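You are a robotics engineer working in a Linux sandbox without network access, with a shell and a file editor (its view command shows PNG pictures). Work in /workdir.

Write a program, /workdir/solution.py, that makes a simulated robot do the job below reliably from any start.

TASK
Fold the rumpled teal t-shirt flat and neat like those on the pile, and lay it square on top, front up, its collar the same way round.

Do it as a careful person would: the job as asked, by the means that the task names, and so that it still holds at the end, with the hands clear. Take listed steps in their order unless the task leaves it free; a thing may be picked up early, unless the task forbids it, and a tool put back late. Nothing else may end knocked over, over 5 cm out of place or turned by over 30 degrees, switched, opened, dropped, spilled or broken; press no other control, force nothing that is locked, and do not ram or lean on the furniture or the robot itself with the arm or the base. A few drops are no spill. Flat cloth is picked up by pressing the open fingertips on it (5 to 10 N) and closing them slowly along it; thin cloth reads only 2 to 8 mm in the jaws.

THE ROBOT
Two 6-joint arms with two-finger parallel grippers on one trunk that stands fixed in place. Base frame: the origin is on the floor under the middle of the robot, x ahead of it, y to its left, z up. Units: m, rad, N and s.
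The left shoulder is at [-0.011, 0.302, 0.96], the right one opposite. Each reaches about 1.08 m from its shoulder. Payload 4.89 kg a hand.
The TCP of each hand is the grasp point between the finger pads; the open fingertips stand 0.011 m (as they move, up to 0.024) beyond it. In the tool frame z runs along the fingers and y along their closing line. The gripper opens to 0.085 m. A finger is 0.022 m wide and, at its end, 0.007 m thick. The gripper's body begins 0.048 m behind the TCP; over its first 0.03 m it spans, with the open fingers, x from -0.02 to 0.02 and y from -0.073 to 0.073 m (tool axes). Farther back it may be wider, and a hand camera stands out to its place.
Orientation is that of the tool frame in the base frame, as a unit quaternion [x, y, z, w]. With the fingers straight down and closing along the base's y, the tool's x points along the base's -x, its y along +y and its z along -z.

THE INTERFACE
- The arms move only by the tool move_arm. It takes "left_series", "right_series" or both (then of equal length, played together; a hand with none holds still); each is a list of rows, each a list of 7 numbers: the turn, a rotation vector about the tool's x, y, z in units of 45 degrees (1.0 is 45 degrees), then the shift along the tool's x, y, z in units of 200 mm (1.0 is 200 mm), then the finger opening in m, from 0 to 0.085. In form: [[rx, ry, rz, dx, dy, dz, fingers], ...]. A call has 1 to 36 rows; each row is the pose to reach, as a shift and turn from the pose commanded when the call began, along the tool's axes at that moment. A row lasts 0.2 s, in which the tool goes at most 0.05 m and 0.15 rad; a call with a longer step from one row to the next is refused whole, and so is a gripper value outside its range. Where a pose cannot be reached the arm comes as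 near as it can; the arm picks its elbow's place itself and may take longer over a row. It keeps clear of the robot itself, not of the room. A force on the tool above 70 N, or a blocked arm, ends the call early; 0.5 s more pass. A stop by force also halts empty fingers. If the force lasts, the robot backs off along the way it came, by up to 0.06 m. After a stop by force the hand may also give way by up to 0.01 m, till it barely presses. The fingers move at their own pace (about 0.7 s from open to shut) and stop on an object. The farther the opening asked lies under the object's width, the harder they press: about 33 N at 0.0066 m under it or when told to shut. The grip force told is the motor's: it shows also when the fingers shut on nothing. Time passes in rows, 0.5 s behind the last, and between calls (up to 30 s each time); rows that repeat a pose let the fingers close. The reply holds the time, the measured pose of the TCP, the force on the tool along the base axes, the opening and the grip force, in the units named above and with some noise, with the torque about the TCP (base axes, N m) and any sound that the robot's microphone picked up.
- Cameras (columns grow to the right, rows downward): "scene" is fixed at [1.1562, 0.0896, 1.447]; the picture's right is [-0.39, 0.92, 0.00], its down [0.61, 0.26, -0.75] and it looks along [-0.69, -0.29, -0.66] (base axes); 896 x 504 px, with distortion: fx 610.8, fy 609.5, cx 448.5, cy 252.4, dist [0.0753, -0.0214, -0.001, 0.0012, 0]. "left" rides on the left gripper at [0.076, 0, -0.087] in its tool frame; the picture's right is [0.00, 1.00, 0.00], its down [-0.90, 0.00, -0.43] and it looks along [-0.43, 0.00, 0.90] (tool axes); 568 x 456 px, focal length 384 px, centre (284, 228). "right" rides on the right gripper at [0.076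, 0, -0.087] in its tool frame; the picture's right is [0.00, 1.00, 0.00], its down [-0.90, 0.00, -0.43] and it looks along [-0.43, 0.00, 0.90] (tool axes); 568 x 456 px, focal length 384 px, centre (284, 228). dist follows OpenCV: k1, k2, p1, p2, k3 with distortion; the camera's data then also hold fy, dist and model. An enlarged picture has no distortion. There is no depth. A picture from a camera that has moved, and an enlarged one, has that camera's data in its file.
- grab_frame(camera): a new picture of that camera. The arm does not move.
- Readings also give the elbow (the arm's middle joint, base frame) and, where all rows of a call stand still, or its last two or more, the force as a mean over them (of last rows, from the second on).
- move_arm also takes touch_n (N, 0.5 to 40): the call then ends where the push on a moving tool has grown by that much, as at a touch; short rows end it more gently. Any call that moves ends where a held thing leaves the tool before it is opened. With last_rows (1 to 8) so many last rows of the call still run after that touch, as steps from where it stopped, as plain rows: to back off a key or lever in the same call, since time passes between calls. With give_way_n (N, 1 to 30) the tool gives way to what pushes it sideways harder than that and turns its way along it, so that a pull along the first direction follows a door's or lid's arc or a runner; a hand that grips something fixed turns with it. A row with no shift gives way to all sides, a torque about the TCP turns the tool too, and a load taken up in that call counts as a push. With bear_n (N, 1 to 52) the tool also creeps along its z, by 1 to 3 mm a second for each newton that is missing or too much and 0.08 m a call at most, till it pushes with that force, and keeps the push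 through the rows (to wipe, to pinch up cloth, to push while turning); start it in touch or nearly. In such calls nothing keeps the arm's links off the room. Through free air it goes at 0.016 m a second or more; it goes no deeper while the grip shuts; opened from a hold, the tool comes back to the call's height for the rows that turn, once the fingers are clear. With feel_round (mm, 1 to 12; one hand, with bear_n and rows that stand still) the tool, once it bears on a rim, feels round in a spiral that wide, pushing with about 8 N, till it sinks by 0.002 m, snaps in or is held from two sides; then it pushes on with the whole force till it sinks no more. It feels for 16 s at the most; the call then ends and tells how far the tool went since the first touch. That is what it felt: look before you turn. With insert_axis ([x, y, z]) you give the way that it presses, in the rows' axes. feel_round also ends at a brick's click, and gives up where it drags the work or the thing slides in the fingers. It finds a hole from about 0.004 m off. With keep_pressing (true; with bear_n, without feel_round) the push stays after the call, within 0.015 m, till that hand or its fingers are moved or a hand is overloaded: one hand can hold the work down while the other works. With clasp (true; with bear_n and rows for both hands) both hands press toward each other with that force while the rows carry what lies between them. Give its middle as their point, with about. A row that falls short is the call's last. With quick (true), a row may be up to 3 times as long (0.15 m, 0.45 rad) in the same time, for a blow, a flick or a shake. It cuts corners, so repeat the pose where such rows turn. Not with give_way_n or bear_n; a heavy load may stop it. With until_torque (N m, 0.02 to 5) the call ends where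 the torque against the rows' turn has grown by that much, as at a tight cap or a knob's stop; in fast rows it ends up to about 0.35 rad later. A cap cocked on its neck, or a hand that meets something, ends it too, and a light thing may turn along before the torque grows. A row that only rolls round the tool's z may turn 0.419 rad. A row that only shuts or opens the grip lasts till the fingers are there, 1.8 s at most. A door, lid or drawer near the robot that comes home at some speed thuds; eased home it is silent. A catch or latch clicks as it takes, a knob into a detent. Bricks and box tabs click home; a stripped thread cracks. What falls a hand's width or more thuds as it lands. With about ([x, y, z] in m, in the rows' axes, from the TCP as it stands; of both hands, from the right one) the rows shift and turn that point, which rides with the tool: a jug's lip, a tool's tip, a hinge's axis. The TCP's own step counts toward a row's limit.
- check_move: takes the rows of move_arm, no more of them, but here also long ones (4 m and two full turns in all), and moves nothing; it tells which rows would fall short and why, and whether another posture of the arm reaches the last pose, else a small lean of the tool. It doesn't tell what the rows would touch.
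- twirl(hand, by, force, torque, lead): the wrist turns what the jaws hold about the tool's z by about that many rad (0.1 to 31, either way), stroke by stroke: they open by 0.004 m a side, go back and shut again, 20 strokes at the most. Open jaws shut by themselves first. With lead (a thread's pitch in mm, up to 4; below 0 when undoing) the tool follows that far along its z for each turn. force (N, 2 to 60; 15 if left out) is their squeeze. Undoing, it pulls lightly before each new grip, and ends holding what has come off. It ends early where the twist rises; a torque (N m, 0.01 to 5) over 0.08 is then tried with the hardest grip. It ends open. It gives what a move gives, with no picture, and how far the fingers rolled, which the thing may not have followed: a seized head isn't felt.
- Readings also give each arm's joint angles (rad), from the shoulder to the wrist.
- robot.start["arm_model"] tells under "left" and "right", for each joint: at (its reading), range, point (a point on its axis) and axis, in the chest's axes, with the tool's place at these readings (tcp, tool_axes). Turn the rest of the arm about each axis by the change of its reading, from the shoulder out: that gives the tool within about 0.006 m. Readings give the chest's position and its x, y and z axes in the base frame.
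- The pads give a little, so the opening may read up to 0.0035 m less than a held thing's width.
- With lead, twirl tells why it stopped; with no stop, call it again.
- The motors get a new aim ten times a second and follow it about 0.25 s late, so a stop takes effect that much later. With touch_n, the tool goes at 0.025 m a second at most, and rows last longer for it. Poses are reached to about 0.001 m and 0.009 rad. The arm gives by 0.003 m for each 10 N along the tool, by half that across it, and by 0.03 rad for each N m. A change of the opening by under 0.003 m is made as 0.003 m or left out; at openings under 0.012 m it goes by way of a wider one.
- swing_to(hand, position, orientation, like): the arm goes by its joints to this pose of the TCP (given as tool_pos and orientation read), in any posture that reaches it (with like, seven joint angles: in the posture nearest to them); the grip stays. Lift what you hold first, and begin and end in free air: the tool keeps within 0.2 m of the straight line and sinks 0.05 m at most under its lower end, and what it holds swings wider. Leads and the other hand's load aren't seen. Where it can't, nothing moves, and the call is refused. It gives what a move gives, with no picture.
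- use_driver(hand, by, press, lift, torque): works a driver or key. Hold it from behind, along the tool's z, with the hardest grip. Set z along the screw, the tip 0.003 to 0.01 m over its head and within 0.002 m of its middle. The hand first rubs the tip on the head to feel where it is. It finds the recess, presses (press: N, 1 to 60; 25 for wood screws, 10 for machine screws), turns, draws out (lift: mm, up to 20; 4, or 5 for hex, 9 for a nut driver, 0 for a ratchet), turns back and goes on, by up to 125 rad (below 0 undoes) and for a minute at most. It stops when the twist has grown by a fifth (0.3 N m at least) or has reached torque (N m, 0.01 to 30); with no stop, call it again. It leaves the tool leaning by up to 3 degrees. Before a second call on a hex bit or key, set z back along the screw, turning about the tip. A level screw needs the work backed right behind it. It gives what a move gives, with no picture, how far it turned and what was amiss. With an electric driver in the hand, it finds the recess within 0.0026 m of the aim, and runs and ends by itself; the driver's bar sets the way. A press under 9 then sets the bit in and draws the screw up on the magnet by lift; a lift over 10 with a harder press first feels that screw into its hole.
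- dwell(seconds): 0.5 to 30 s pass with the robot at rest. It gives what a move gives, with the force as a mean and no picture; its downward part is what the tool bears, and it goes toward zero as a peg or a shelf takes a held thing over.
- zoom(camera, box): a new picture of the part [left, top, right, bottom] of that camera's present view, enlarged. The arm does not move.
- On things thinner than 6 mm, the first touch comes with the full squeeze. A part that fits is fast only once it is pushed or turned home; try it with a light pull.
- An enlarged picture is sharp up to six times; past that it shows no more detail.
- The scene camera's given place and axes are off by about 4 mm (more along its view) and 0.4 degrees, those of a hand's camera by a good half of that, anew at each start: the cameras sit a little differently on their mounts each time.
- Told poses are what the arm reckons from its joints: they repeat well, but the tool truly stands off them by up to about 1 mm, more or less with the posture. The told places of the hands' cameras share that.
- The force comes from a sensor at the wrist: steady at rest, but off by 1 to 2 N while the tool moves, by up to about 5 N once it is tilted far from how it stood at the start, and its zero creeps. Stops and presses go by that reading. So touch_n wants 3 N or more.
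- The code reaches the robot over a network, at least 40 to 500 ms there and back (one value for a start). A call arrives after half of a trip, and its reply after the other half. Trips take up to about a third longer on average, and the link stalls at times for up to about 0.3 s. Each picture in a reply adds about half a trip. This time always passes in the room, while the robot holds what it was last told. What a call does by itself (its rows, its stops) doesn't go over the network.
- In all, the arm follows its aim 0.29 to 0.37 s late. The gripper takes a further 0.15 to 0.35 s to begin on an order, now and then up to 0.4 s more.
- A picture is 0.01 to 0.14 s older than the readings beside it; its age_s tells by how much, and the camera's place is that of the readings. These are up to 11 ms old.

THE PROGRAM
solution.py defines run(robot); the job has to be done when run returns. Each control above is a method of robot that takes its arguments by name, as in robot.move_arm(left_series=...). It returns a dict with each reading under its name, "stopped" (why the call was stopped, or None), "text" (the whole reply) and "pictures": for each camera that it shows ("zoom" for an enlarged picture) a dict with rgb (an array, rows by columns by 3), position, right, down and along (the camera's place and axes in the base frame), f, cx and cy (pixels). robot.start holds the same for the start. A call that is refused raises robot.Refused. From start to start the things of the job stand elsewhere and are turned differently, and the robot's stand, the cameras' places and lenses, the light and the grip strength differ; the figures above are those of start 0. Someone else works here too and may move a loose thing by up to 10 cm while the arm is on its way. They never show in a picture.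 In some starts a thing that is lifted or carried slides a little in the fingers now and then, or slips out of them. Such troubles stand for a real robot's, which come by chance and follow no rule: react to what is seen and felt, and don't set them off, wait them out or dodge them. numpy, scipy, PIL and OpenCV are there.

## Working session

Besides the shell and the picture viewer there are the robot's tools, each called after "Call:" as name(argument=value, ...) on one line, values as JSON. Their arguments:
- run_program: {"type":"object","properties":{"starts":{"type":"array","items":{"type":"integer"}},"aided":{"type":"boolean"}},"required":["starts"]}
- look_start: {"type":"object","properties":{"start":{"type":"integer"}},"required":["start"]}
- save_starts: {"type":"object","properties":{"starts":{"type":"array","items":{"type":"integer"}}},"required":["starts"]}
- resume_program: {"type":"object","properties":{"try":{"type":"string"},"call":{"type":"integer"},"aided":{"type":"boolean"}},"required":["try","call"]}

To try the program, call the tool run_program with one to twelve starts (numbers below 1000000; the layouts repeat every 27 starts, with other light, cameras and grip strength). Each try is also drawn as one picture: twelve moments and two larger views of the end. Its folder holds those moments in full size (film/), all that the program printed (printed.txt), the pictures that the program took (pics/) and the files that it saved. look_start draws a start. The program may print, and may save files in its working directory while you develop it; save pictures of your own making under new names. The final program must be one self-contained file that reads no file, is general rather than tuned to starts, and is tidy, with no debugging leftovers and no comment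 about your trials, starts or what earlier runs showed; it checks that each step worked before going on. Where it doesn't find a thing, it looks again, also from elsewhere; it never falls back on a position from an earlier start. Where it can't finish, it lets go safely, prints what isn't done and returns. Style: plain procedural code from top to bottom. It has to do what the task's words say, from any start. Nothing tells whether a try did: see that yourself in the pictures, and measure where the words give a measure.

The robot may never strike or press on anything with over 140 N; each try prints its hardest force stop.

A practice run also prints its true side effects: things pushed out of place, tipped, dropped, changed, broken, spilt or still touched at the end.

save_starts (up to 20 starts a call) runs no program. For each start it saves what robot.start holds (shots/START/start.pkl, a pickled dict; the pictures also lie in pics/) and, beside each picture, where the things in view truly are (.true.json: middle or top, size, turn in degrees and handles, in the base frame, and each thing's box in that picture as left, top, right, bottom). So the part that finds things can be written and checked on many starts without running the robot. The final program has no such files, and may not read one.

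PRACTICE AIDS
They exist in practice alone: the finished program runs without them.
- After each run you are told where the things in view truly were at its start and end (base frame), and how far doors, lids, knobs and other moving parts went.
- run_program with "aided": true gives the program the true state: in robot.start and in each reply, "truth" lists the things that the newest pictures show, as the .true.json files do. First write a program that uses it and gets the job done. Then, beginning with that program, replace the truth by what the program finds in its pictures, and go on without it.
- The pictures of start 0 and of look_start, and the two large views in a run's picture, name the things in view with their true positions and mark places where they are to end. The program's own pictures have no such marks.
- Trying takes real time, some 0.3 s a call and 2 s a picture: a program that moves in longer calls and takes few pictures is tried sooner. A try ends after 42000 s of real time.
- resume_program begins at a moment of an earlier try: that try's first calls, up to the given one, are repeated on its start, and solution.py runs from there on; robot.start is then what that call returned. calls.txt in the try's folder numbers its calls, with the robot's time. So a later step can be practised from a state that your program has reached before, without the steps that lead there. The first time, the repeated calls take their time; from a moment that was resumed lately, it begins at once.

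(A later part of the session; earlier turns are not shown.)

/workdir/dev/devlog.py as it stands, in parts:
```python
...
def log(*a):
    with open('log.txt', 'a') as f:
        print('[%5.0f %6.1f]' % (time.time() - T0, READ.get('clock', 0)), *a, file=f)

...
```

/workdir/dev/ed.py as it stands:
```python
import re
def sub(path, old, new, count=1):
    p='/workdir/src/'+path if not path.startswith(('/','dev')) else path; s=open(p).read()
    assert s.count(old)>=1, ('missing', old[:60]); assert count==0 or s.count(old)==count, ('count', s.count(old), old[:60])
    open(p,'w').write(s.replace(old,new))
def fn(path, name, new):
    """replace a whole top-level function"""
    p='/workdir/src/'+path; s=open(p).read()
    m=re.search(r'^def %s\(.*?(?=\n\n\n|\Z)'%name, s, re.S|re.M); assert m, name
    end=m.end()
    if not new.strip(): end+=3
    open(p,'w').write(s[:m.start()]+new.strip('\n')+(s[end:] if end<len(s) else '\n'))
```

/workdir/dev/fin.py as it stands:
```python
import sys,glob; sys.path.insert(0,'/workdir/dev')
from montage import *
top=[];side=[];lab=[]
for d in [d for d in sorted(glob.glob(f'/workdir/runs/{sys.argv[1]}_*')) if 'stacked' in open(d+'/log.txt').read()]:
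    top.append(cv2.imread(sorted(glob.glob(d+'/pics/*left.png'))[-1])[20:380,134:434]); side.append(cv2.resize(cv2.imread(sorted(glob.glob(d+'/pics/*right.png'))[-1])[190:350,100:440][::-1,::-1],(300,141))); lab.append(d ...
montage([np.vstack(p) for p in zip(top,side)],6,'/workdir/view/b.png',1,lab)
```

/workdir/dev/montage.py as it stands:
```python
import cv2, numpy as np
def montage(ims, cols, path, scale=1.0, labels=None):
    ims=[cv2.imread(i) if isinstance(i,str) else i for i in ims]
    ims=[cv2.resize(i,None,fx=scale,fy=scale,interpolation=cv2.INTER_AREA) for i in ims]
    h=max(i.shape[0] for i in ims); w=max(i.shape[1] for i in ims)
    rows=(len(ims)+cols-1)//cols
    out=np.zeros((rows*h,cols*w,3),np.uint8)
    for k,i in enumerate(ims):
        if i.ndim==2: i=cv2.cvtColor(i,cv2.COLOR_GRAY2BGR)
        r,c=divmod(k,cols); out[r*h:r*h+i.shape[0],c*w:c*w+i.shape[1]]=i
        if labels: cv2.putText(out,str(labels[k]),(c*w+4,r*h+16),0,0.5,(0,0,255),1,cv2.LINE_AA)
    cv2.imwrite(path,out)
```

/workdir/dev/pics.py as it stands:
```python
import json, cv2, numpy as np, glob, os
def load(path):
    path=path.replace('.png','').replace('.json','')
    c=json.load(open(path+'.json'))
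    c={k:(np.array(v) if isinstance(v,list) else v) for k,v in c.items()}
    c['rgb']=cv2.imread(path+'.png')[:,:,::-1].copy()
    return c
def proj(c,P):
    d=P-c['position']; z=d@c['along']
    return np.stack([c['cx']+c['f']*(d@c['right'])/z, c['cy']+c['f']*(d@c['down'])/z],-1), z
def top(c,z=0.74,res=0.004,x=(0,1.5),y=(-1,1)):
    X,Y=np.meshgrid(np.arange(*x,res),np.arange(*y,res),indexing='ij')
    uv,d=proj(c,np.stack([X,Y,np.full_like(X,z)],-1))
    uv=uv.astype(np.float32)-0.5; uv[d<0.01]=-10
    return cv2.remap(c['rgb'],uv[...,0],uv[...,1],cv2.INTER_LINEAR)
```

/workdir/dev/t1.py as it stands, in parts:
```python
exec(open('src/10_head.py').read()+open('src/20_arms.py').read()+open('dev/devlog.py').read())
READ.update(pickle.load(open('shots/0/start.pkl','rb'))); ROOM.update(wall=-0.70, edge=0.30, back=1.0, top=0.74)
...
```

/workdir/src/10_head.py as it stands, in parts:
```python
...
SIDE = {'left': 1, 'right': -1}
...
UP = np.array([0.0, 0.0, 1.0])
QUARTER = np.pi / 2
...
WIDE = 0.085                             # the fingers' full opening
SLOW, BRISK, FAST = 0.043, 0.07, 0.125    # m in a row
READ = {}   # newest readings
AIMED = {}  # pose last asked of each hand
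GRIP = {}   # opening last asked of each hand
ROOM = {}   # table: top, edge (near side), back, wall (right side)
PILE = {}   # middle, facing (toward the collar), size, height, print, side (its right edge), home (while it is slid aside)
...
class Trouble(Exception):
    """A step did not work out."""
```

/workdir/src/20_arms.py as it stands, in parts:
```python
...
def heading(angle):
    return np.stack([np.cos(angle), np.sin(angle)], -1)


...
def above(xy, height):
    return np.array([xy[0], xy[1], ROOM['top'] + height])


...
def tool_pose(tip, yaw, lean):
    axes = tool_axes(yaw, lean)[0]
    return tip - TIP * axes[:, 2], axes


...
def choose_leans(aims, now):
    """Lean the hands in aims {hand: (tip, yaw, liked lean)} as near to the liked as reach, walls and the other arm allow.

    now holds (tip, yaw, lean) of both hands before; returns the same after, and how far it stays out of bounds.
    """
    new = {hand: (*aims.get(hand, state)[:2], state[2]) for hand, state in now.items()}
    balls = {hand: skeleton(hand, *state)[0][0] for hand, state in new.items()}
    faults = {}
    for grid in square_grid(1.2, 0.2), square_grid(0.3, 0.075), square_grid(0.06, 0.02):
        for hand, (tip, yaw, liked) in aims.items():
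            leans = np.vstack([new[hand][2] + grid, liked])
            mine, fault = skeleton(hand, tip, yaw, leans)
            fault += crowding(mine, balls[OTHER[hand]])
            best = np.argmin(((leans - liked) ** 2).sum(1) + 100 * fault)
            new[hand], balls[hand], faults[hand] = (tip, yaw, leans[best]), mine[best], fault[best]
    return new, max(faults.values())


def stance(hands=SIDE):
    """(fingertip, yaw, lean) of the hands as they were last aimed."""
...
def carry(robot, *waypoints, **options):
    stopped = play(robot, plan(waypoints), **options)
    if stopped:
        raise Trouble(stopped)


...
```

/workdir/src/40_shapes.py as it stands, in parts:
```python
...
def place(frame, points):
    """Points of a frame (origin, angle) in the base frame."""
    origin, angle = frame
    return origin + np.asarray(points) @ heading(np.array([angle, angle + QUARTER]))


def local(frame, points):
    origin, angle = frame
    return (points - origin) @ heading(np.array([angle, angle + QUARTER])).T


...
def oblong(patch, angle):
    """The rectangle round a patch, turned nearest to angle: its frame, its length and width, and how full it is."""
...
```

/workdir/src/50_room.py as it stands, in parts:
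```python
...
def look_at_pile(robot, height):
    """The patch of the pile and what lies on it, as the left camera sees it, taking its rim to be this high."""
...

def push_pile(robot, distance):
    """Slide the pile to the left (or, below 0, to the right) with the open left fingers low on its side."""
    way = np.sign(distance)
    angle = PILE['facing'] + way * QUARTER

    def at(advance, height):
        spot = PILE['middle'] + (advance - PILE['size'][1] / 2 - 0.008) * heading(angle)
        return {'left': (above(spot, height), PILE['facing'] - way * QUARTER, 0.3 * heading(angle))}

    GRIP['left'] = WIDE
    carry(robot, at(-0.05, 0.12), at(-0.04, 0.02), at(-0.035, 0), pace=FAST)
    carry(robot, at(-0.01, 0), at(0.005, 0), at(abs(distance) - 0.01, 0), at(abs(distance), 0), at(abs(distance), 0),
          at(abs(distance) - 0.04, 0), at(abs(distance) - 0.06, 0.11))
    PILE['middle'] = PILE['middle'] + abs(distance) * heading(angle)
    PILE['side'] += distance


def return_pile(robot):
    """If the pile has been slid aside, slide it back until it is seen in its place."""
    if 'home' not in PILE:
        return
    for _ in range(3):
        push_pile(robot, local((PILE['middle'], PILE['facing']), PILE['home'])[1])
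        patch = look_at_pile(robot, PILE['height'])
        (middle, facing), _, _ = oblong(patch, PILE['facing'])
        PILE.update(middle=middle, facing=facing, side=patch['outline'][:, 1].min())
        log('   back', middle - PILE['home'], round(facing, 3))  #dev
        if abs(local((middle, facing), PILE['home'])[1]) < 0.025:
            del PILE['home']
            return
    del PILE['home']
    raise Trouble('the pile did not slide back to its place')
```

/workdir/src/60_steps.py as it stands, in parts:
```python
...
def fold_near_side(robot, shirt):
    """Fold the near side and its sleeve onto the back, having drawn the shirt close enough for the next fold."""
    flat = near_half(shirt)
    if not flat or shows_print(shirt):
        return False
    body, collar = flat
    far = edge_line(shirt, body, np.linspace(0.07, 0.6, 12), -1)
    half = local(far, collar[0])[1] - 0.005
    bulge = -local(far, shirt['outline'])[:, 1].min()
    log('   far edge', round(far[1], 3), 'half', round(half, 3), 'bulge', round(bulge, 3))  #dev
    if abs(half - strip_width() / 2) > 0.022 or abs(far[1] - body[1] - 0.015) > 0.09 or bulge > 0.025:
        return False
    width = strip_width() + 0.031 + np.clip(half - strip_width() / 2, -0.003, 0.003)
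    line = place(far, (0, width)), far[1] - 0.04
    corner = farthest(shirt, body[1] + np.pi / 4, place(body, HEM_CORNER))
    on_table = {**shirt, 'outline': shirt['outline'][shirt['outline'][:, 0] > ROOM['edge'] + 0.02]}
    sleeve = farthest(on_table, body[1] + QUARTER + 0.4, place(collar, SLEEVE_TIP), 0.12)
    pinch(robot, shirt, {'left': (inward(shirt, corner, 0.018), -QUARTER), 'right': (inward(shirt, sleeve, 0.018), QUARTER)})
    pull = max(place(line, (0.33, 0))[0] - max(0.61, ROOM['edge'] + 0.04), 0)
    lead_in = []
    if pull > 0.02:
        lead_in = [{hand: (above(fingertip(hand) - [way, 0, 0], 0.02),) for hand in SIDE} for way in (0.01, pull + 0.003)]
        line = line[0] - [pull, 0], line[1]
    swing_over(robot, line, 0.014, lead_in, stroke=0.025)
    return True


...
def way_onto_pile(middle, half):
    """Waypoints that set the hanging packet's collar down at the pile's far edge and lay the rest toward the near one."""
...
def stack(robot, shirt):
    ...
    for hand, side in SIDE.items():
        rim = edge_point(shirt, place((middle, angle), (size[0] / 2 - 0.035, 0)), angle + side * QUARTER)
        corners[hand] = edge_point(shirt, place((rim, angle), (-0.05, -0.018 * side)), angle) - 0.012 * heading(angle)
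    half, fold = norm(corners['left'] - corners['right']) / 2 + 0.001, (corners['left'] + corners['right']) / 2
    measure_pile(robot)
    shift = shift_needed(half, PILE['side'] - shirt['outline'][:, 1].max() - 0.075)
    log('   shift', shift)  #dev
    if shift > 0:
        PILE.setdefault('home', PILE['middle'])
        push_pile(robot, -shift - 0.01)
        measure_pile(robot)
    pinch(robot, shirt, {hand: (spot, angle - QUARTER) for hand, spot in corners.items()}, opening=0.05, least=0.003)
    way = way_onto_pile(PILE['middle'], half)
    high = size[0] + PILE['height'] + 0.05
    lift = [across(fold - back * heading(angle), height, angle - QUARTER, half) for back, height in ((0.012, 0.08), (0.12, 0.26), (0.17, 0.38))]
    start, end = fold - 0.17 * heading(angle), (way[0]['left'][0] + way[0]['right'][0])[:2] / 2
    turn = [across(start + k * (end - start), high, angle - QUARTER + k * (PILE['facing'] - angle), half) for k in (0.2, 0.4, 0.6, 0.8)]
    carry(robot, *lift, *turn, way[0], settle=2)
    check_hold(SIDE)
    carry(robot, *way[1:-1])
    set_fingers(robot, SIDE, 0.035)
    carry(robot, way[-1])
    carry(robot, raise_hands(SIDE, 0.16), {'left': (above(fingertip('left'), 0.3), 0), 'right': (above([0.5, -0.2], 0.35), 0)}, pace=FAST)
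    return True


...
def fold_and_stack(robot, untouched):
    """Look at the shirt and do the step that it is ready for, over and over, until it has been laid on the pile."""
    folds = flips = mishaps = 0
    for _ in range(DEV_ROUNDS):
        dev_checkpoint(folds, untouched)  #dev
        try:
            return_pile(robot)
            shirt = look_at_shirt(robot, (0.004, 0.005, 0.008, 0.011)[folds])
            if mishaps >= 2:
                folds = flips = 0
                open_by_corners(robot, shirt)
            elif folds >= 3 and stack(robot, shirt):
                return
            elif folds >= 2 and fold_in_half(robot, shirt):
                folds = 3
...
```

View /workdir/view/a.png

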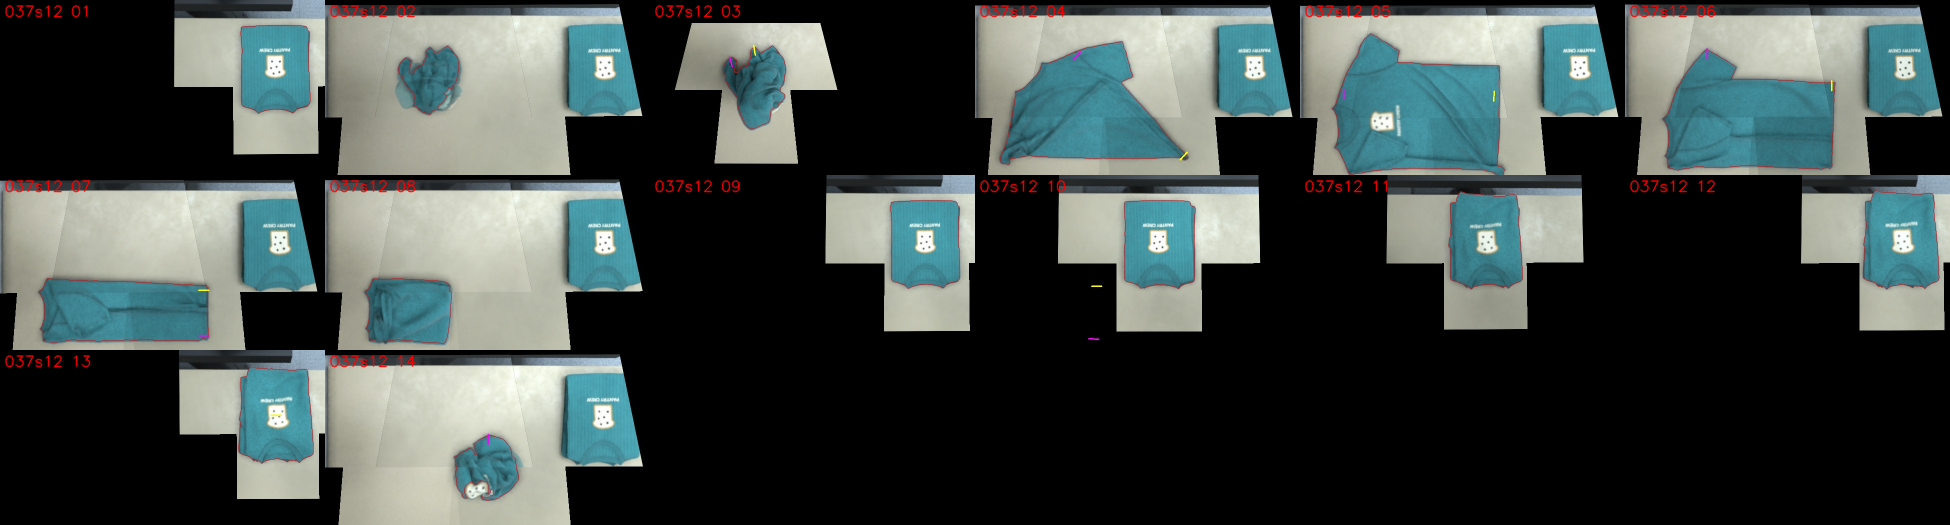

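```bash
cd /workdir && cat dev/env.py; for s in 7 24; do dev/lg 037_start$s 0 190 200 | grep -e pinch -e room; echo; done; python3 - <<'E'
import sys,glob,cv2,numpy as np; sys.path.insert(0,'/workdir/dev')
from montage import *
ims=[];lab=[]
for s in (7,12,24,19,14,1):
    d=f'/workdir/runs/037_start{s}'
    for m in (7,8,11):
        a=cv2.imread(f'{d}/map{m:02d}.jpg')
        ims.append(a[:, :450] if m<11 else a[:,200:650]); lab.append(f'{s} {m}')
montage(ims,6,'/workdir/view/a.png',0.72,lab)
E
```

```text
import sys,glob; sys.path.insert(0,'/workdir/dev')
for f in sorted(glob.glob('/workdir/src/*.py'))+['/workdir/dev/devlog.py']: exec(compile(open(f).read(),f,'exec'))
from pics import load
from montage import montage
log=print
READ['chest position']=[0,0,0.96]; SQUINT.update(left=np.zeros(2),right=np.zeros(2)); ROOM.update(wall=-0.70, edge=0.30, back=1.0, top=0.74)
def V(path): return develop(load(path),'left' if 'left' in path else 'right')
23.4] room {'top': .74, 'wall': -.592, 'back': .878, 'edge': .194} .0389
30.5] pinch [.294 -.221 -1.977 -1.977] [.289 -.33 1.595 2.495] .008
60.1] pinch [.771 .195 -2.28 -2.28] [.4 -.237 .861 .861] .0
78.9] pinch [.532 .164 -1.618 -1.618] [.504 -.432 1.524 1.524] .0
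97.6] pinch [.453 .206 -1.571 -1.571] [.354 -.276 1.571 1.496] .0
116.1] pinch [.59 .205 .006 .006] [.771 .205 .006 .906] .0
125.8] pinch [.591 .2 .006 .006] .0
157.0] pinch [.567 -.118 . .] [.781 -.122 . .9] .0

25.5] room {'top': .74, 'wall': -.596, 'back': .876, 'edge': .196} .038
32.1] pinch [.262 -.321 -1.207 -.982] [.328 -.407 2.144 1.244] .005
53.6] pinch [.756 .221 -2.396 -2.396] [.338 -.165 .745 .745] .0
72.8] pinch [.525 .17 -1.588 -1.588] [.515 -.428 1.554 1.554] .0
91.4] pinch [.467 .203 -1.571 -1.571] [.348 -.281 1.571 1.496] .0
106.5] pinch [.577 .2 .016 .016] [.77 .197 .016 .841] .0
137.8] pinch [.567 -.115 . .] [.781 -.127 . .825] .0
```

View /workdir/view/a.png

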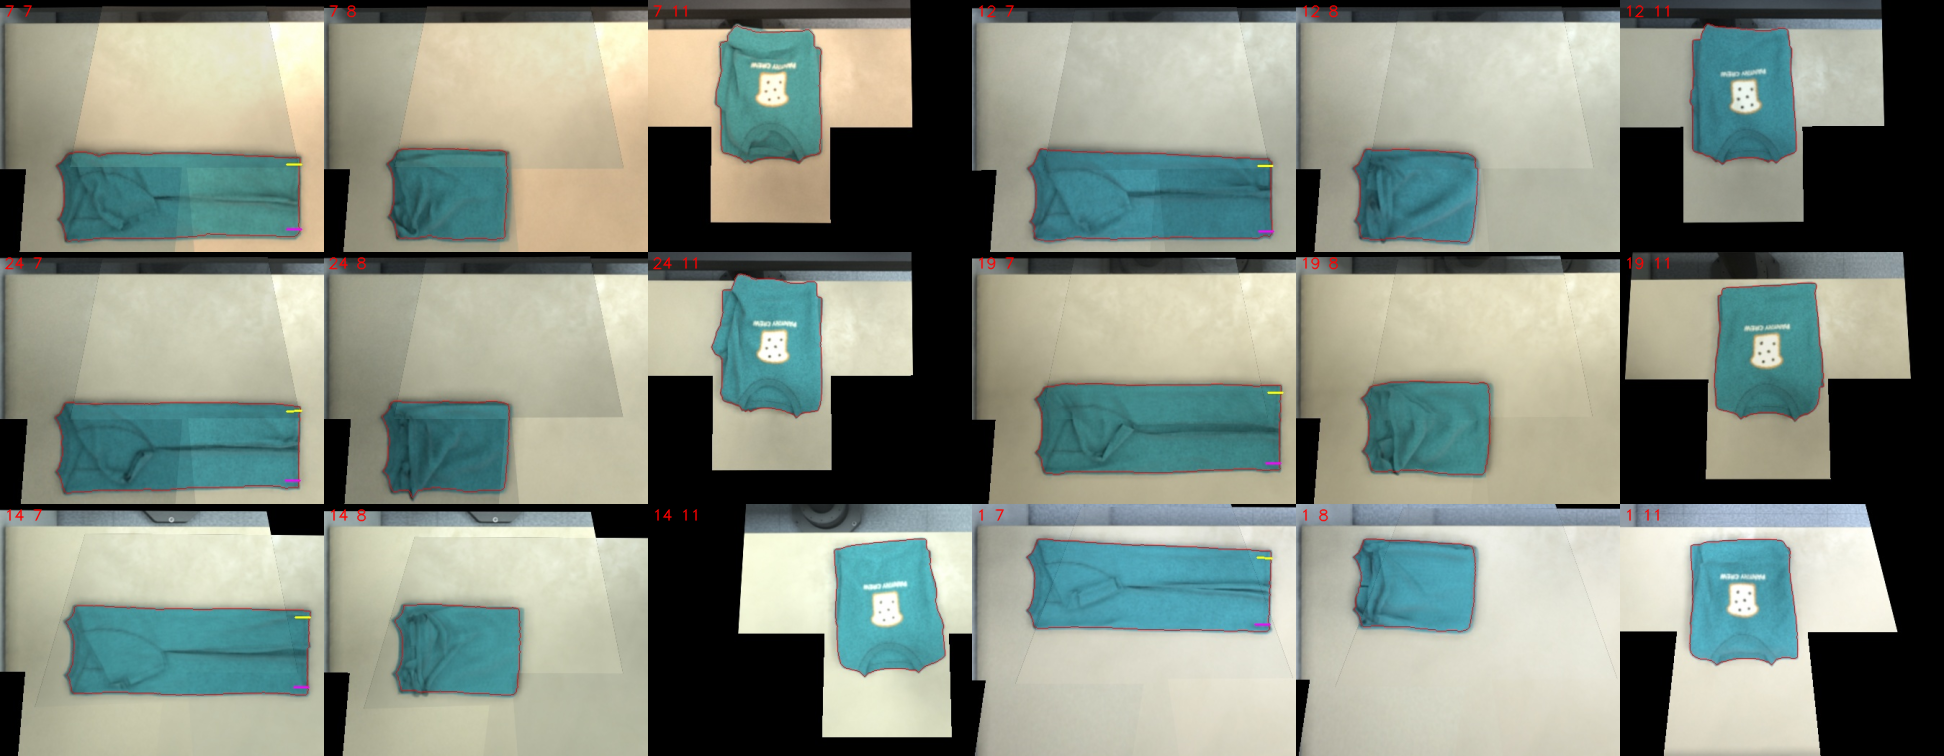

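```bash
cd /workdir && python3 - <<'E'
exec(open('dev/ed.py').read())
sub('60_steps.py', "max(0.61, ROOM['edge'] + 0.04), 0)", "max(min(0.61, ROOM['back'] - 0.395), ROOM['edge'] + 0.04), 0)", 1)
sub('20_arms.py', "best = np.argmin(((leans - liked) ** 2).sum(1) + 100 * fault)", "best = np.argmin(((leans - liked) ** 2).sum(1) + 16 * ((leans - liked) @ liked) ** 2 + 100 * fault)", 1)
E
cat > /tmp/t.py <<'E'
exec(open('/workdir/dev/env.py').read())
def setup(xe, wall):
    ROOM.update(edge=xe, back=xe+0.677, wall=wall)
    PILE.update(middle=np.array([xe+0.21, wall+1.085]), facing=0.0, size=np.array([0.352,0.278]), height=0.038)
    for h,s in SIDE.items():
        AIMED[h]=tool_pose(np.array([0.5,0.1+0.3*s,1.1]),0,np.zeros(2)); READ[h+'_joint angles']=[0]*7
for xe,wall in (0.2,-0.6),(0.25,-0.65),(0.3,-0.7),(0.35,-0.65),(0.4,-0.65),(0.45,-0.6),(0.5,-0.65),(0.55,-0.65),(0.6,-0.6):
    setup(xe,wall)
    print('xe',xe,wall)
    for shift in 0,0.12,0.24,0.36:
        now,worst=stance(),0; out=[]
        for wp in way_onto_pile(PILE['middle']-[0,shift],0.108):
            now,f=choose_leans(wp,now); worst=max(worst,f); out.append(np.r_[now['left'][2],now['right'][2]].round(2))
        print('  ',shift,round(worst,3),out[0],out[3],out[4],out[5])
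E
python3 /tmp/t.py
```

```text
xe 0.2 -0.6
   0 0.03 [0.   0.   0.36 0.51] [ 0.15 -0.21 -0.11  1.13] [-0.03 -0.34  1.13  0.31] [-0.15 -0.35  1.11  0.41]
   0.12 0.0 [0.   0.   0.18 0.25] [-0.23  0.07  0.22  0.16] [-0.09 -0.78  0.53  0.72] [-0.19 -0.82  0.55  0.65]
   0.24 0 [0.   0.   0.03 0.03] [-0.13  0.29  0.4   0.  ] [-0.31  0.53  0.5   0.  ] [-0.31  0.73  0.52  0.01]
   0.36 0 [0. 0. 0. 0.] [0.19 0.29 0.4  0.  ] [0.03 0.39 0.5  0.  ] [-0.02  0.41  0.5   0.  ]
xe 0.25 -0.65
   0 0.015 [0.   0.   0.33 0.48] [ 0.21 -0.29  0.2   0.25] [ 0.1  -0.51  0.29  1.05] [ 0.12 -0.59  0.28  1.07]
   0.12 0.0 [0.   0.   0.21 0.22] [ 0.02 -0.37  0.4   0.  ] [ 0.02 -0.92  0.48  0.3 ] [-0.08 -0.98  0.48  0.38]
   0.24 0.0 [0.   0.   0.05 0.01] [0.11 0.28 0.4  0.  ] [-0.05  0.43  0.5   0.  ] [-0.1   0.51  0.52  0.09]
   0.36 0 [0. 0. 0. 0.] [0.36 0.14 0.4  0.  ] [0.3  0.29 0.5  0.  ] [0.23 0.31 0.5  0.  ]
xe 0.3 -0.7
   0 0.0 [0.  0.  0.4 0.4] [ 0.24 -0.31  0.4   0.  ] [ 0.22 -0.66  0.36  0.15] [ 0.12 -0.66  0.38  0.73]
   0.12 0.0 [0.   0.   0.28 0.13] [ 0.09 -0.    0.4   0.  ] [ 0.11 -1.02  0.5   0.  ] [ 0.01 -1.08  0.5   0.  ]
   0.24 0.0 [0.   0.   0.07 0.03] [0.31 0.17 0.4  0.  ] [0.17 0.31 0.5  0.  ] [0.11 0.35 0.5  0.  ]
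   0.36 0 [0. 0. 0. 0.] [0.4 0.  0.4 0. ] [0.48 0.1  0.5  0.  ] [0.49 0.18 0.5  0.  ]
xe 0.35 -0.65
   0 0 [0.  0.  0.6 0.6] [ 0.34 -0.07  0.4   0.  ] [ 0.41 -0.5   0.45  0.28] [ 0.3  -0.5   0.37  0.34]
   0.12 0.0 [0.   0.   0.41 0.31] [ 0.24 -0.02  0.4   0.  ] [ 0.28 -0.81  0.5   0.  ] [ 0.23 -0.88  0.5   0.  ]
   0.24 0 [0.  0.  0.2 0.2] [0.33 0.09 0.4  0.  ] [0.17 0.25 0.5  0.  ] [0.1  0.33 0.5  0.  ]
   0.36 0 [0.   0.   0.08 0.04] [0.4 0.  0.4 0. ] [0.47 0.16 0.5  0.  ] [0.48 0.27 0.5  0.  ]
xe 0.4 -0.65
   0 0.0 [0.   0.   0.67 0.78] [0.4 0.  0.4 0. ] [ 0.42 -0.33  0.47  0.05] [ 0.39 -0.42  0.45  0.21]
   0.12 0.0 [0.   0.   0.47 0.45] [ 0.38 -0.04  0.4   0.  ] [ 0.27 -0.51  0.5   0.  ] [ 0.33 -0.82  0.5   0.  ]
   0.24 0.0 [0.   0.   0.36 0.18] [0.4 0.  0.4 0. ] [0.37 0.3  0.5  0.02] [0.24 0.3  0.5  0.  ]
   0.36 0.0 [ 0.05 -0.    0.2   0.08] [0.4 0.  0.4 0. ] [0.5 0.  0.5 0. ] [0.5  0.12 0.5  0.  ]
xe 0.45 -0.6
   0 0.043 [0.12 0.07 0.92 0.96] [0.4 0.  0.4 0. ] [0.5 0.  0.5 0. ] [ 0.44 -0.1   0.42  0.1 ]
   0.12 0 [0.08 0.04 0.68 0.67] [0.4 0.  0.4 0. ] [ 0.4  -0.18  0.5   0.  ] [ 0.32 -0.32  0.5   0.  ]
   0.24 0 [ 0.1  -0.    0.47  0.43] [0.4 0.  0.4 0. ] [0.42 0.14 0.5  0.  ] [0.31 0.26 0.5  0.  ]
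   0.36 0 [ 0.14 -0.09  0.36  0.22] [0.4 0.  0.4 0. ] [0.5 0.  0.5 0. ] [0.48 0.08 0.5  0.  ]
xe 0.5 -0.65
   0 0.045 [0.25 0.07 0.98 0.89] [0.4 0.  0.4 0. ] [0.5 0.  0.5 0. ] [ 0.5  -0.03  0.5   0.  ]
   0.12 0 [ 0.23 -0.    0.85  0.54] [0.4 0.  0.4 0. ] [0.5 0.  0.5 0. ] [ 0.39 -0.    0.5   0.  ]
   0.24 0.0 [ 0.25 -0.06  0.54  0.43] [0.4 0.  0.4 0. ] [0.5 0.  0.5 0. ] [0.5 0.  0.5 0. ]
   0.36 0 [ 0.32 -0.06  0.43  0.23] [0.4 0.  0.4 0. ] [0.5 0.  0.5 0. ] [0.5 0.  0.5 0. ]
xe 0.55 -0.65
   0 0.083 [0.4  0.08 1.   0.87] [0.4 0.  0.4 0. ] [0.5 0.  0.5 0. ] [0.5 0.  0.5 0. ]
   0.12 0.01 [ 0.38 -0.    1.07  0.78] [0.4 0.  0.4 0. ] [0.5 0.  0.5 0. ] [0.5 0.  0.5 0. ]
   0.24 0.0 [ 0.4  -0.05  0.78  0.4 ] [0.4 0.  0.4 0. ] [0.5 0.  0.5 0. ] [0.5 0.  0.5 0. ]
   0.36 0 [ 0.47 -0.08  0.58  0.29] [0.4 0.  0.4 0. ] [0.5 0.  0.5 0. ] [0.5 0.  0.5 0. ]
xe 0.6 -0.6
   0 0.153 [0.6  0.03 0.98 0.87] [0.4  0.   0.44 0.27] [0.5  0.   0.5  0.08] [0.5 0.  0.5 0. ]
   0.12 0.079 [ 0.56 -0.    1.05  0.8 ] [0.4 0.  0.4 0. ] [0.5 0.  0.5 0. ] [0.5 0.  0.5 0. ]
   0.24 0.013 [ 0.56 -0.    1.14  0.69] [0.4 0.  0.4 0. ] [0.5 0.  0.5 0. ] [0.5 0.  0.5 0. ]
   0.36 0 [ 0.6  -0.09  0.83  0.43] [0.4 0.  0.4 0. ] [0.5 0.  0.5 0. ] [0.5 0.  0.5 0. ]
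```

```bash
cd /workdir && python3 - <<'E'
exec(open('dev/ed.py').read())
sub('20_arms.py', " + 16 * ((leans - liked) @ liked) ** 2", "", 1)
sub('60_steps.py', """    carry(robot, way[-1])
""", """    upright = {hand: norm(lean - way[-1][hand][2]) for hand, (_, _, lean) in stance().items()}
    carry(robot, *[{hand: (tip + 0.022 * upright[hand] * UP, yaw, lean) for hand, (tip, yaw, lean) in aims.items()} for aims in way[-2:]])
""", 1)
fn('50_room.py', 'push_pile', '''def push_pile(robot, distance):
    """Slide the pile to the left (or, below 0, to the right) with the open left fingers low on its side."""
    way = np.sign(distance)
    facing = PILE.setdefault('home', (PILE['middle'], PILE['facing']))[1]
    onward = heading(facing + way * QUARTER)

    def at(advance, height):
        spot = PILE['middle'] + (advance - PILE['size'][1] / 2 - 0.008) * onward
        return {'left': (above(spot, height), facing - way * QUARTER, 0.3 * onward)}

    GRIP['left'] = WIDE
    carry(robot, at(-0.05, 0.12), at(-0.04, 0.02), at(-0.035, 0), pace=FAST)
    carry(robot, at(-0.01, 0), at(0.005, 0), at(abs(distance) - 0.01, 0), at(abs(distance), 0), at(abs(distance), 0),
          at(abs(distance) - 0.04, 0), at(abs(distance) - 0.06, 0.11))
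    PILE['middle'] = PILE['middle'] + abs(distance) * onward
    PILE['side'] += distance
''')
fn('50_room.py', 'return_pile', '''def return_pile(robot):
    """If the pile has been slid aside, slide it back until it is seen in its place."""
    if 'home' not in PILE:
        return
    for _ in range(3):
        push_pile(robot, -local(PILE['home'], PILE['middle'])[1])
        patch = look_at_pile(robot, PILE['height'])
        (middle, facing), _, _ = oblong(patch, PILE['facing'])
        PILE.update(middle=middle, facing=facing, side=patch['outline'][:, 1].min())
        log('   back', middle - PILE['home'][0], round(facing - PILE['home'][1], 3))  #dev
        if abs(local(PILE['home'], middle)[1]) < 0.025:
            del PILE['home']
            return
    del PILE['home']
    raise Trouble('the pile did not slide back to its place')
''')
sub('60_steps.py', """        PILE.setdefault('home', PILE['middle'])
""", "", 1)
E
rm -rf /tmp/variants; dev/build.sh "def take_off(robot): raise DevStop()"; python3 dev/fake.py 037_start19; tail -3 /tmp/fake/log.txt | cut -c1-200
```

```text
The shirt lies folded on the pile.
done 4
[    4  177.2] move 3 q   l [0.5  0.52 1.09] ln[0. 0.] off[0 0 0]0 F[0.0, 0.0, 0.0] w0.05 g0.0 ['']
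[    4  179.4] move 7 q   r [ 0.5  -0.32  1.09] ln[0. 0.] off[0 0 0]0 F[0.0, 0.0, 0.0] w0.085 g0.0 ['']
[    4  179.4] END None
```

Call:
run_program(starts=[7,12,24,19,15,16,17,20,25,26,11,5], aided=true)

```text
start 7: the program ran to its end; ended at 285 s after 135 calls; force stops 0; side effects: none; picture: runs/038_start7/film.png
truly, at the start (base frame, m): rumpled teal t-shirt middle [0.403, -0.271, 0.783], its own corners (two of the hem, then the upper outer ends) [[0.284, -0.215, 0.745], [0.43, -0.27, 0.747], [0.273, -0.34, 0.742], [0.352, -0.183, 0.741]], the middle of its top edge [0.516, -0.357, 0.746], 14% lying open
truly, at the end (base frame, m): rumpled teal t-shirt middle [0.607, -0.141, 0.745], its own corners (two of the hem, then the upper outer ends) [[0.81, 0.071, 0.743], [0.424, 0.175, 0.742], [0.376, -0.283, 0.741], [0.692, -0.304, 0.745]], the middle of its top edge [0.621, -0.432, 0.742], 81% lying open; folded teal t-shirt middle [0.413, 0.486, 0.769], turned -89.0 degrees; folded teal t-shirt middle [0.43, 0.491, 0.749], turned -91.0 degrees
Not done: the shirt is not folded on the pile: the shirt would not lie flat and folded.

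start 12: the program ran to its end; ended at 215 s after 103 calls; force stops 0; side effects: none; picture: runs/038_start12/film.png
truly, at the start (base frame, m): rumpled teal t-shirt middle [0.454, -0.183, 0.783], its own corners (two of the hem, then the upper outer ends) [[0.322, -0.197, 0.745], [0.476, -0.168, 0.747], [0.378, -0.309, 0.742], [0.364, -0.133, 0.741]], the middle of its top edge [0.595, -0.199, 0.746], 14% lying open
truly, at the end (base frame, m): rumpled teal t-shirt middle [0.398, 0.486, 0.792], its own corners (two of the hem, then the upper outer ends) [[0.528, 0.529, 0.786], [0.516, 0.373, 0.785], [0.521, 0.521, 0.793], [0.465, 0.43, 0.789]], the middle of its top edge [0.592, 0.489, 0.781], 29% lying open; folded teal t-shirt middle [0.41, 0.48, 0.769], turned -89.0 degrees
The shirt lies folded on the pile.

start 24: the program ran to its end; ended at 187 s after 105 calls; force stops 0; side effects: none; picture: runs/038_start24/film.png
truly, at the start (base frame, m): rumpled teal t-shirt middle [0.378, -0.287, 0.783], its own corners (two of the hem, then the upper outer ends) [[0.251, -0.322, 0.745], [0.398, -0.268, 0.747], [0.325, -0.423, 0.742], [0.281, -0.253, 0.741]], the middle of its top edge [0.52, -0.278, 0.746], 14% lying open
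truly, at the end (base frame, m): rumpled teal t-shirt middle [0.39, 0.495, 0.793], its own corners (two of the hem, then the upper outer ends) [[0.539, 0.611, 0.782], [0.523, 0.411, 0.781], [0.494, 0.544, 0.799], [0.463, 0.461, 0.79]], the middle of its top edge [0.572, 0.485, 0.781], 29% lying open; folded teal t-shirt middle [0.408, 0.481, 0.769], turned -88.0 degrees; folded teal t-shirt middle [0.427, 0.474, 0.749], turned -92.0 degrees
Trying again: the cloth lies out of reach
The shirt lies folded on the pile.

start 19: the program ran to its end; ended at 179 s after 98 calls; force stops 0; side effects: none; picture: runs/038_start19/film.png
truly, at the start (base frame, m): rumpled teal t-shirt middle [0.475, -0.305, 0.783], its own corners (two of the hem, then the upper outer ends) [[0.346, -0.278, 0.745], [0.501, -0.297, 0.747], [0.365, -0.402, 0.742], [0.405, -0.23, 0.741]], the middle of its top edge [0.606, -0.362, 0.746], 14% lying open
truly, at the end (base frame, m): rumpled teal t-shirt middle [0.45, 0.438, 0.792], its own corners (two of the hem, then the upper outer ends) [[0.584, 0.497, 0.782], [0.584, 0.343, 0.783], [0.55, 0.5, 0.798], [0.511, 0.383, 0.786]], the middle of its top edge [0.635, 0.444, 0.781], 28% lying open; folded teal t-shirt middle [0.467, 0.429, 0.769], turned -88.0 degrees; folded teal t-shirt middle [0.486, 0.421, 0.749], turned -92.0 degrees
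The shirt lies folded on the pile.

start 15: the program ran to its end; ended at 205 s after 107 calls; force stops 0; side effects: none; picture: runs/038_start15/film.png
truly, at the start (base frame, m): rumpled teal t-shirt middle [0.525, -0.324, 0.783], its own corners (two of the hem, then the upper outer ends) [[0.393, -0.321, 0.745], [0.549, -0.311, 0.747], [0.435, -0.439, 0.742], [0.442, -0.264, 0.741]], the middle of its top edge [0.664, -0.355, 0.746], 14% lying open
truly, at the end (base frame, m): rumpled teal t-shirt middle [0.488, 0.437, 0.794], its own corners (two of the hem, then the upper outer ends) [[0.599, 0.527, 0.781], [0.616, 0.328, 0.785], [0.578, 0.432, 0.801], [0.574, 0.405, 0.788]], the middle of its top edge [0.675, 0.418, 0.781], 28% lying open; folded teal t-shirt middle [0.513, 0.436, 0.769], turned -89.0 degrees; folded teal t-shirt middle [0.531, 0.441, 0.749], turned -91.0 degrees
The shirt lies folded on the pile.

start 16: the program ran to its end; ended at 219 s after 100 calls; force stops 0; side effects: none; picture: runs/038_start16/film.png
truly, at the start (base frame, m): rumpled teal t-shirt middle [0.564, -0.337, 0.783], its own corners (two of the hem, then the upper outer ends) [[0.433, -0.351, 0.745], [0.586, -0.322, 0.747], [0.488, -0.463, 0.742], [0.474, -0.288, 0.741]], the middle of its top edge [0.705, -0.352, 0.746], 14% lying open
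truly, at the end (base frame, m): rumpled teal t-shirt middle [0.548, 0.437, 0.793], its own corners (two of the hem, then the upper outer ends) [[0.683, 0.521, 0.789], [0.692, 0.354, 0.786], [0.653, 0.464, 0.798], [0.642, 0.412, 0.784]], the middle of its top edge [0.729, 0.435, 0.781], 28% lying open; folded teal t-shirt middle [0.563, 0.436, 0.769], turned -89.0 degrees; folded teal t-shirt middle [0.581, 0.441, 0.749], turned -91.0 degrees
The shirt lies folded on the pile.

start 17: the program ran to its end; ended at 208 s after 112 calls; force stops 0; side effects: none; picture: runs/038_start17/film.png
truly, at the start (base frame, m): rumpled teal t-shirt middle [0.626, -0.193, 0.783], its own corners (two of the hem, then the upper outer ends) [[0.496, -0.216, 0.745], [0.647, -0.176, 0.747], [0.559, -0.323, 0.742], [0.533, -0.149, 0.741]], the middle of its top edge [0.768, -0.198, 0.746], 14% lying open
truly, at the end (base frame, m): rumpled teal t-shirt middle [0.609, 0.492, 0.793], its own corners (two of the hem, then the upper outer ends) [[0.738, 0.561, 0.8], [0.761, 0.385, 0.783], [0.715, 0.523, 0.796], [0.701, 0.468, 0.788]], the middle of its top edge [0.784, 0.502, 0.781], 28% lying open; folded teal t-shirt middle [0.62, 0.486, 0.769], turned -89.0 degrees
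The shirt lies folded on the pile.

start 20: the program ran to its end; ended at 215 s after 110 calls; force stops 0; side effects: none; picture: runs/038_start20/film.png
truly, at the start (base frame, m): rumpled teal t-shirt middle [0.579, -0.282, 0.783], its own corners (two of the hem, then the upper outer ends) [[0.447, -0.272, 0.745], [0.604, -0.271, 0.747], [0.482, -0.393, 0.742], [0.499, -0.218, 0.741]], the middle of its top edge [0.715, -0.322, 0.746], 14% lying open
truly, at the end (base frame, m): rumpled teal t-shirt middle [0.55, 0.492, 0.792], its own corners (two of the hem, then the upper outer ends) [[0.683, 0.566, 0.784], [0.713, 0.401, 0.784], [0.636, 0.515, 0.8], [0.627, 0.464, 0.784]], the middle of its top edge [0.723, 0.488, 0.781], 28% lying open; folded teal t-shirt middle [0.572, 0.485, 0.769], turned -88.0 degrees; folded teal t-shirt middle [0.588, 0.485, 0.749], turned -90.0 degrees
The shirt lies folded on the pile.

start 25: the program ran to its end; ended at 228 s after 112 calls; force stops 0; side effects: none; picture: runs/038_start25/film.png
truly, at the start (base frame, m): rumpled teal t-shirt middle [0.542, -0.314, 0.783], its own corners (two of the hem, then the upper outer ends) [[0.42, -0.364, 0.745], [0.559, -0.293, 0.747], [0.504, -0.456, 0.742], [0.442, -0.292, 0.741]], the middle of its top edge [0.682, -0.289, 0.746], 14% lying open
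truly, at the end (base frame, m): rumpled teal t-shirt middle [0.506, 0.441, 0.794], its own corners (two of the hem, then the upper outer ends) [[0.614, 0.573, 0.781], [0.636, 0.362, 0.781], [0.6, 0.46, 0.797], [0.62, 0.455, 0.782]], the middle of its top edge [0.691, 0.419, 0.781], 29% lying open; folded teal t-shirt middle [0.52, 0.435, 0.769], turned -89.0 degrees; folded teal t-shirt middle [0.537, 0.435, 0.749], turned -91.0 degrees
The shirt lies folded on the pile.

start 26: the program ran to its end; ended at 217 s after 106 calls; force stops 0; side effects: none; picture: runs/038_start26/film.png
truly, at the start (base frame, m): rumpled teal t-shirt middle [0.474, -0.334, 0.783], its own corners (two of the hem, then the upper outer ends) [[0.345, -0.303, 0.745], [0.5, -0.327, 0.747], [0.36, -0.427, 0.742], [0.406, -0.257, 0.741]], the middle of its top edge [0.602, -0.395, 0.746], 14% lying open
truly, at the end (base frame, m): rumpled teal t-shirt middle [0.513, 0.443, 0.793], its own corners (two of the hem, then the upper outer ends) [[0.652, 0.527, 0.79], [0.642, 0.338, 0.781], [0.622, 0.491, 0.797], [0.578, 0.41, 0.794]], the middle of its top edge [0.689, 0.447, 0.781], 28% lying open; folded teal t-shirt middle [0.519, 0.436, 0.769], turned -89.0 degrees; folded teal t-shirt middle [0.535, 0.433, 0.749], turned -92.0 degrees
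The shirt lies folded on the pile.

start 11: the program ran to its end; ended at 202 s after 110 calls; force stops 0; side effects: none; picture: runs/038_start11/film.png
truly, at the start (base frame, m): rumpled teal t-shirt middle [0.589, -0.329, 0.783], its own corners (two of the hem, then the upper outer ends) [[0.459, -0.307, 0.745], [0.615, -0.32, 0.747], [0.482, -0.43, 0.742], [0.515, -0.257, 0.741]], the middle of its top edge [0.721, -0.381, 0.746], 14% lying open
truly, at the end (base frame, m): rumpled teal t-shirt middle [0.612, 0.44, 0.792], its own corners (two of the hem, then the upper outer ends) [[0.753, 0.521, 0.784], [0.76, 0.32, 0.79], [0.719, 0.475, 0.791], [0.703, 0.402, 0.785]], the middle of its top edge [0.793, 0.443, 0.781], 29% lying open; folded teal t-shirt middle [0.622, 0.434, 0.769], turned -89.0 degrees; folded teal t-shirt middle [0.638, 0.434, 0.749], turned -91.0 degrees
The shirt lies folded on the pile.

start 5: the program ran to its end; ended at 188 s after 98 calls; force stops 0; side effects: none; picture: runs/038_start5/film.png
truly, at the start (base frame, m): rumpled teal t-shirt middle [0.82, -0.2, 0.783], its own corners (two of the hem, then the upper outer ends) [[0.688, -0.201, 0.745], [0.844, -0.186, 0.747], [0.733, -0.318, 0.742], [0.735, -0.142, 0.741]], the middle of its top edge [0.959, -0.227, 0.746], 14% lying open
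truly, at the end (base frame, m): rumpled teal t-shirt middle [0.803, 0.493, 0.794], its own corners (two of the hem, then the upper outer ends) [[0.933, 0.567, 0.785], [0.937, 0.409, 0.792], [0.916, 0.494, 0.793], [0.89, 0.474, 0.784]], the middle of its top edge [0.981, 0.485, 0.782], 28% lying open
The shirt lies folded on the pile.
```

```bash
cd /workdir; dev/sum 038 'SHORT|STOP|TROUB|strain|far edge|strip|packet|shift|stacked|back \[|print off|FAULT' | sed -E 's/(\.[0-9]{3})[0-9]+/\1/g'; python3 dev/fin.py 038
```

```text
--- 038_start11
88.5] far edge 1.564 half .119 bulge .007
103.6] strip [.736 -.146] 1.563 [.679 .254] .9 width .236 taper -.042
122.9] packet [.735 -.301] 1.539 [.345 .251] .89
125.0] shift .04
159.3] stacked [.369 .303] .865 (([-.184, .187]), [[-133, -132, -136, -138, -143, -144], [135, 137, 145, 151, 155, 157]])
171.4] stacked [.37 .297] .872 (([-.183, .187]), [[-133, -132, -136, -139, -143, -144], [134, 137, 143, 148, 149, 151]])
178.7] stacked [.372 .295] .874 (([-.183, .187]), [[-133, -132, -136, -138, -143, -144], [134, 137, 143, 145, 147, 148]])
186.1] stacked [.37 .295] .875 (([-.183, .187]), [[-133, -132, -136, -138, -143, -144], [134, 137, 143, 145, 147, 148]])
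186.1] print off [.011 .004]
193.3] back [.011 -.003] .014
193.3] FAULT None
--- 038_start12
100.7] far edge 1.571 half .116 bulge .011
117.9] strip [.614 -.117] 1.574 [.684 .252] .9 width .235 taper -.022
140.1] packet [.616 -.268] 1.571 [.362 .258] .91
144.0] shift .36
180.4] stacked [.378 .296] .889 (([-.181, .195]), [[-139, -139, -141, -147, -147, -155], [139, 139, 137, 139, 139, 139]])
194.1] stacked [.378 .288] .908 (([-.181, .195]), [[-139, -139, -141, -145, -147, -145], [139, 137, 137, 139, 139, 139]])
194.1] print off [.018 .009]
204.1] back [.005 -.003] -.014
204.1] FAULT None
--- 038_start15
95.2] far edge 1.571 half .12 bulge .015
110.3] strip [.717 -.15] 1.571 [.682 .26] .9 width .242 taper -.044
133.2] packet [.713 -.305] 1.552 [.352 .261] .88
135.6] shift .0
161.8] stacked [.38 .314] .837 (([-.196, .181]), [[-133, -140, -147, -151, -154, -155], [135, 144, 150, 159, 159, 138]])
180.1] stacked [.38 .298] .863 (([-.194, .183]), [[-133, -140, -145, -149, -149, -144], [135, 144, 148, 145, 145, 136]])
187.7] stacked [.383 .297] .859 (([-.196, .183]), [[-133, -138, -147, -149, -147, -144], [135, 144, 148, 145, 145, 136]])
195.3] stacked [.38 .294] .870 (([-.194, .181]), [[-135, -138, -143, -147, -145, -144], [135, 144, 148, 145, 145, 136]])
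195.3] print off [-.008 -.015]
195.3] FAULT None
--- 038_start16
106.3] far edge 1.57 half .123 bulge .012
127.4] strip [.744 -.146] 1.571 [.682 .258] .9 width .241 taper -.033
149.2] packet [.742 -.304] 1.556 [.352 .258] .89
152.3] shift .0
180.1] stacked [.368 .308] .859 (([-.186, .181]), [[-133, -133, -138, -141, -148, -148], [135, 136, 143, 155, 159, 152]])
199.9] stacked [.369 .292] .877 (([-.186, .181]), [[-133, -135, -140, -140, -141, -140], [133, 134, 139, 140, 149, 149]])
208.2] stacked [.368 .283] .900 (([-.185, .181]), [[-133, -135, -138, -139, -141, -140], [135, 134, 139, 140, 139, 140]])
208.2] print off [.009 -.006]
208.2] FAULT None
--- 038_start17
89.6] far edge 1.566 half .126 bulge .005
104.6] strip [.735 -.122] 1.571 [.682 .26] .9 width .242 taper -.052
123.7] packet [.734 -.281] 1.555 [.346 .258] .9
126.7] shift .08
163.7] stacked [.361 .311] .853 (([-.18 , .184]), [[-133, -132, -136, -137, -139, -142], [135, 136, 146, 158, 165, 165]])
175.7] stacked [.364 .298] .868 (([-.18 , .186]), [[-133, -134, -136, -138, -139, -142], [135, 135, 142, 151, 153, 153]])
184.7] stacked [.364 .295] .874 (([-.18 , .186]), [[-133, -132, -136, -138, -139, -142], [135, 136, 142, 149, 149, 151]])
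191.9] stacked [.364 .292] .876 (([-.18 , .186]), [[-133, -132, -136, -138, -139, -142], [135, 136, 142, 147, 147, 149]])
191.9] print off [.006 .002]
199.4] back [.01 -.] .023
199.4] FAULT None
--- 038_start19
89.4] far edge 1.57 half .118 bulge .008
107.4] strip [.671 -.146] 1.571 [.682 .252] .9 width .236 taper -.018
123.8] packet [.67 -.304] 1.548 [.357 .248] .91
126.1] shift .28
156.9] stacked [.373 .292] .891 (([-.186, .186]), [[-140, -139, -137, -140, -140, -144], [140, 139, 137, 140, 145, 146]])
161.6] print off [.007 .008]
170.0] back [.003 -.003] -.003
170.0] FAULT None
--- 038_start20
100.2] far edge 1.571 half .119 bulge .01
115.2] strip [.744 -.121] 1.571 [.684 .262] .89 width .24 taper -.03
133.0] packet [.742 -.283] 1.549 [.347 .26] .88
135.6] shift .04
169.2] stacked [.362 .311] .848 (([-.191, .171]), [[-134, -132, -132, -134, -143, -145], [135, 142, 150, 157, 164, 161]])
181.8] stacked [.362 .301] .868 (([-.191, .171]), [[-134, -134, -132, -136, -143, -145], [134, 142, 148, 151, 154, 154]])
189.7] stacked [.361 .301] .866 (([-.19 , .171]), [[-134, -134, -132, -134, -143, -146], [134, 140, 146, 149, 152, 152]])
197.7] stacked [.362 .301] .868 (([-.191, .169]), [[-134, -133, -133, -134, -143, -146], [134, 140, 147, 149, 151, 152]])
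197.7] print off [-.008 .003]
205.5] back [-.001 .] .021
205.5] FAULT None
--- 038_start24
30.9] TROUBLE the cloth lies out of reach
96.5] far edge 1.575 half .116 bulge .01
110.8] strip [.622 -.121] 1.571 [.684 .25] .9 width .234 taper -.035
127.3] packet [.625 -.276] 1.571 [.354 .26] .91
129.6] shift .36
164.5] stacked [.368 .303] .871 (([-.188, .185]), [[-138, -137, -138, -143, -149, -148], [138, 141, 144, 147, 151, 151]])
169.0] print off [. .003]
177.8] back [-.007 .006] -.057
177.8] FAULT None
--- 038_start25
100.1] far edge 1.56 half .124 bulge .009
115.6] strip [.71 -.146] 1.56 [.688 .26] .9 width .246 taper -.036
133.0] packet [.706 -.304] 1.548 [.357 .263] .89
135.8] shift .04
173.5] stacked [.382 .32] .835 (([-.187, .193]), [[-135, -134, -140, -148, -152, -152], [138, 144, 151, 167, 168, 151]])
193.9] stacked [.382 .304] .853 (([-.187, .193]), [[-134, -134, -138, -144, -144, -144], [138, 141, 141, 156, 158, 147]])
202.0] stacked [.382 .3] .861 (([-.187, .193]), [[-134, -134, -138, -144, -145, -144], [138, 141, 141, 152, 154, 145]])
209.9] stacked [.382 .296] .869 (([-.187, .193]), [[-134, -133, -138, -144, -146, -144], [138, 140, 140, 144, 148, 147]])
209.9] print off [.011 -.007]
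217.8] back [.01 .001] -.015
217.8] FAULT None
--- 038_start26
103.1] far edge 1.569 half .118 bulge .008
119.5] strip [.722 -.148] 1.551 [.682 .25] .9 width .233 taper -.041
137.3] packet [.719 -.31] 1.555 [.344 .253] .9
140.4] shift .08
174.9] stacked [.361 .3] .869 (([-.177, .186]), [[-132, -132, -131, -136, -141, -143], [133, 137, 144, 145, 151, 154]])
188.7] stacked [.361 .294] .880 (([-.176, .186]), [[-132, -132, -131, -136, -141, -143], [133, 137, 144, 145, 145, 148]])
197.1] stacked [.363 .289] .880 (([-.176, .186]), [[-133, -132, -132, -136, -141, -143], [133, 137, 142, 143, 142, 144]])
197.1] print off [.008 .]
205.7] back [.011 .001] -.008
205.7] FAULT None
--- 038_start5
95.0] far edge 1.552 half .116 bulge .008
110.5] strip [.773 -.117] 1.517 [.676 .249] .9 width .232 taper -.046
127.6] packet [.763 -.276] 1.51 [.348 .25] .89
130.2] shift .36
164.4] stacked [.373 .298] .886 (([-.183, .189]), [[-143, -142, -142, -143, -146, -146], [145, 143, 141, 146, 151, 148]])
169.5] print off [.008 .002]
178.2] back [.01 .004] -.016
178.2] FAULT None
--- 038_start7
```

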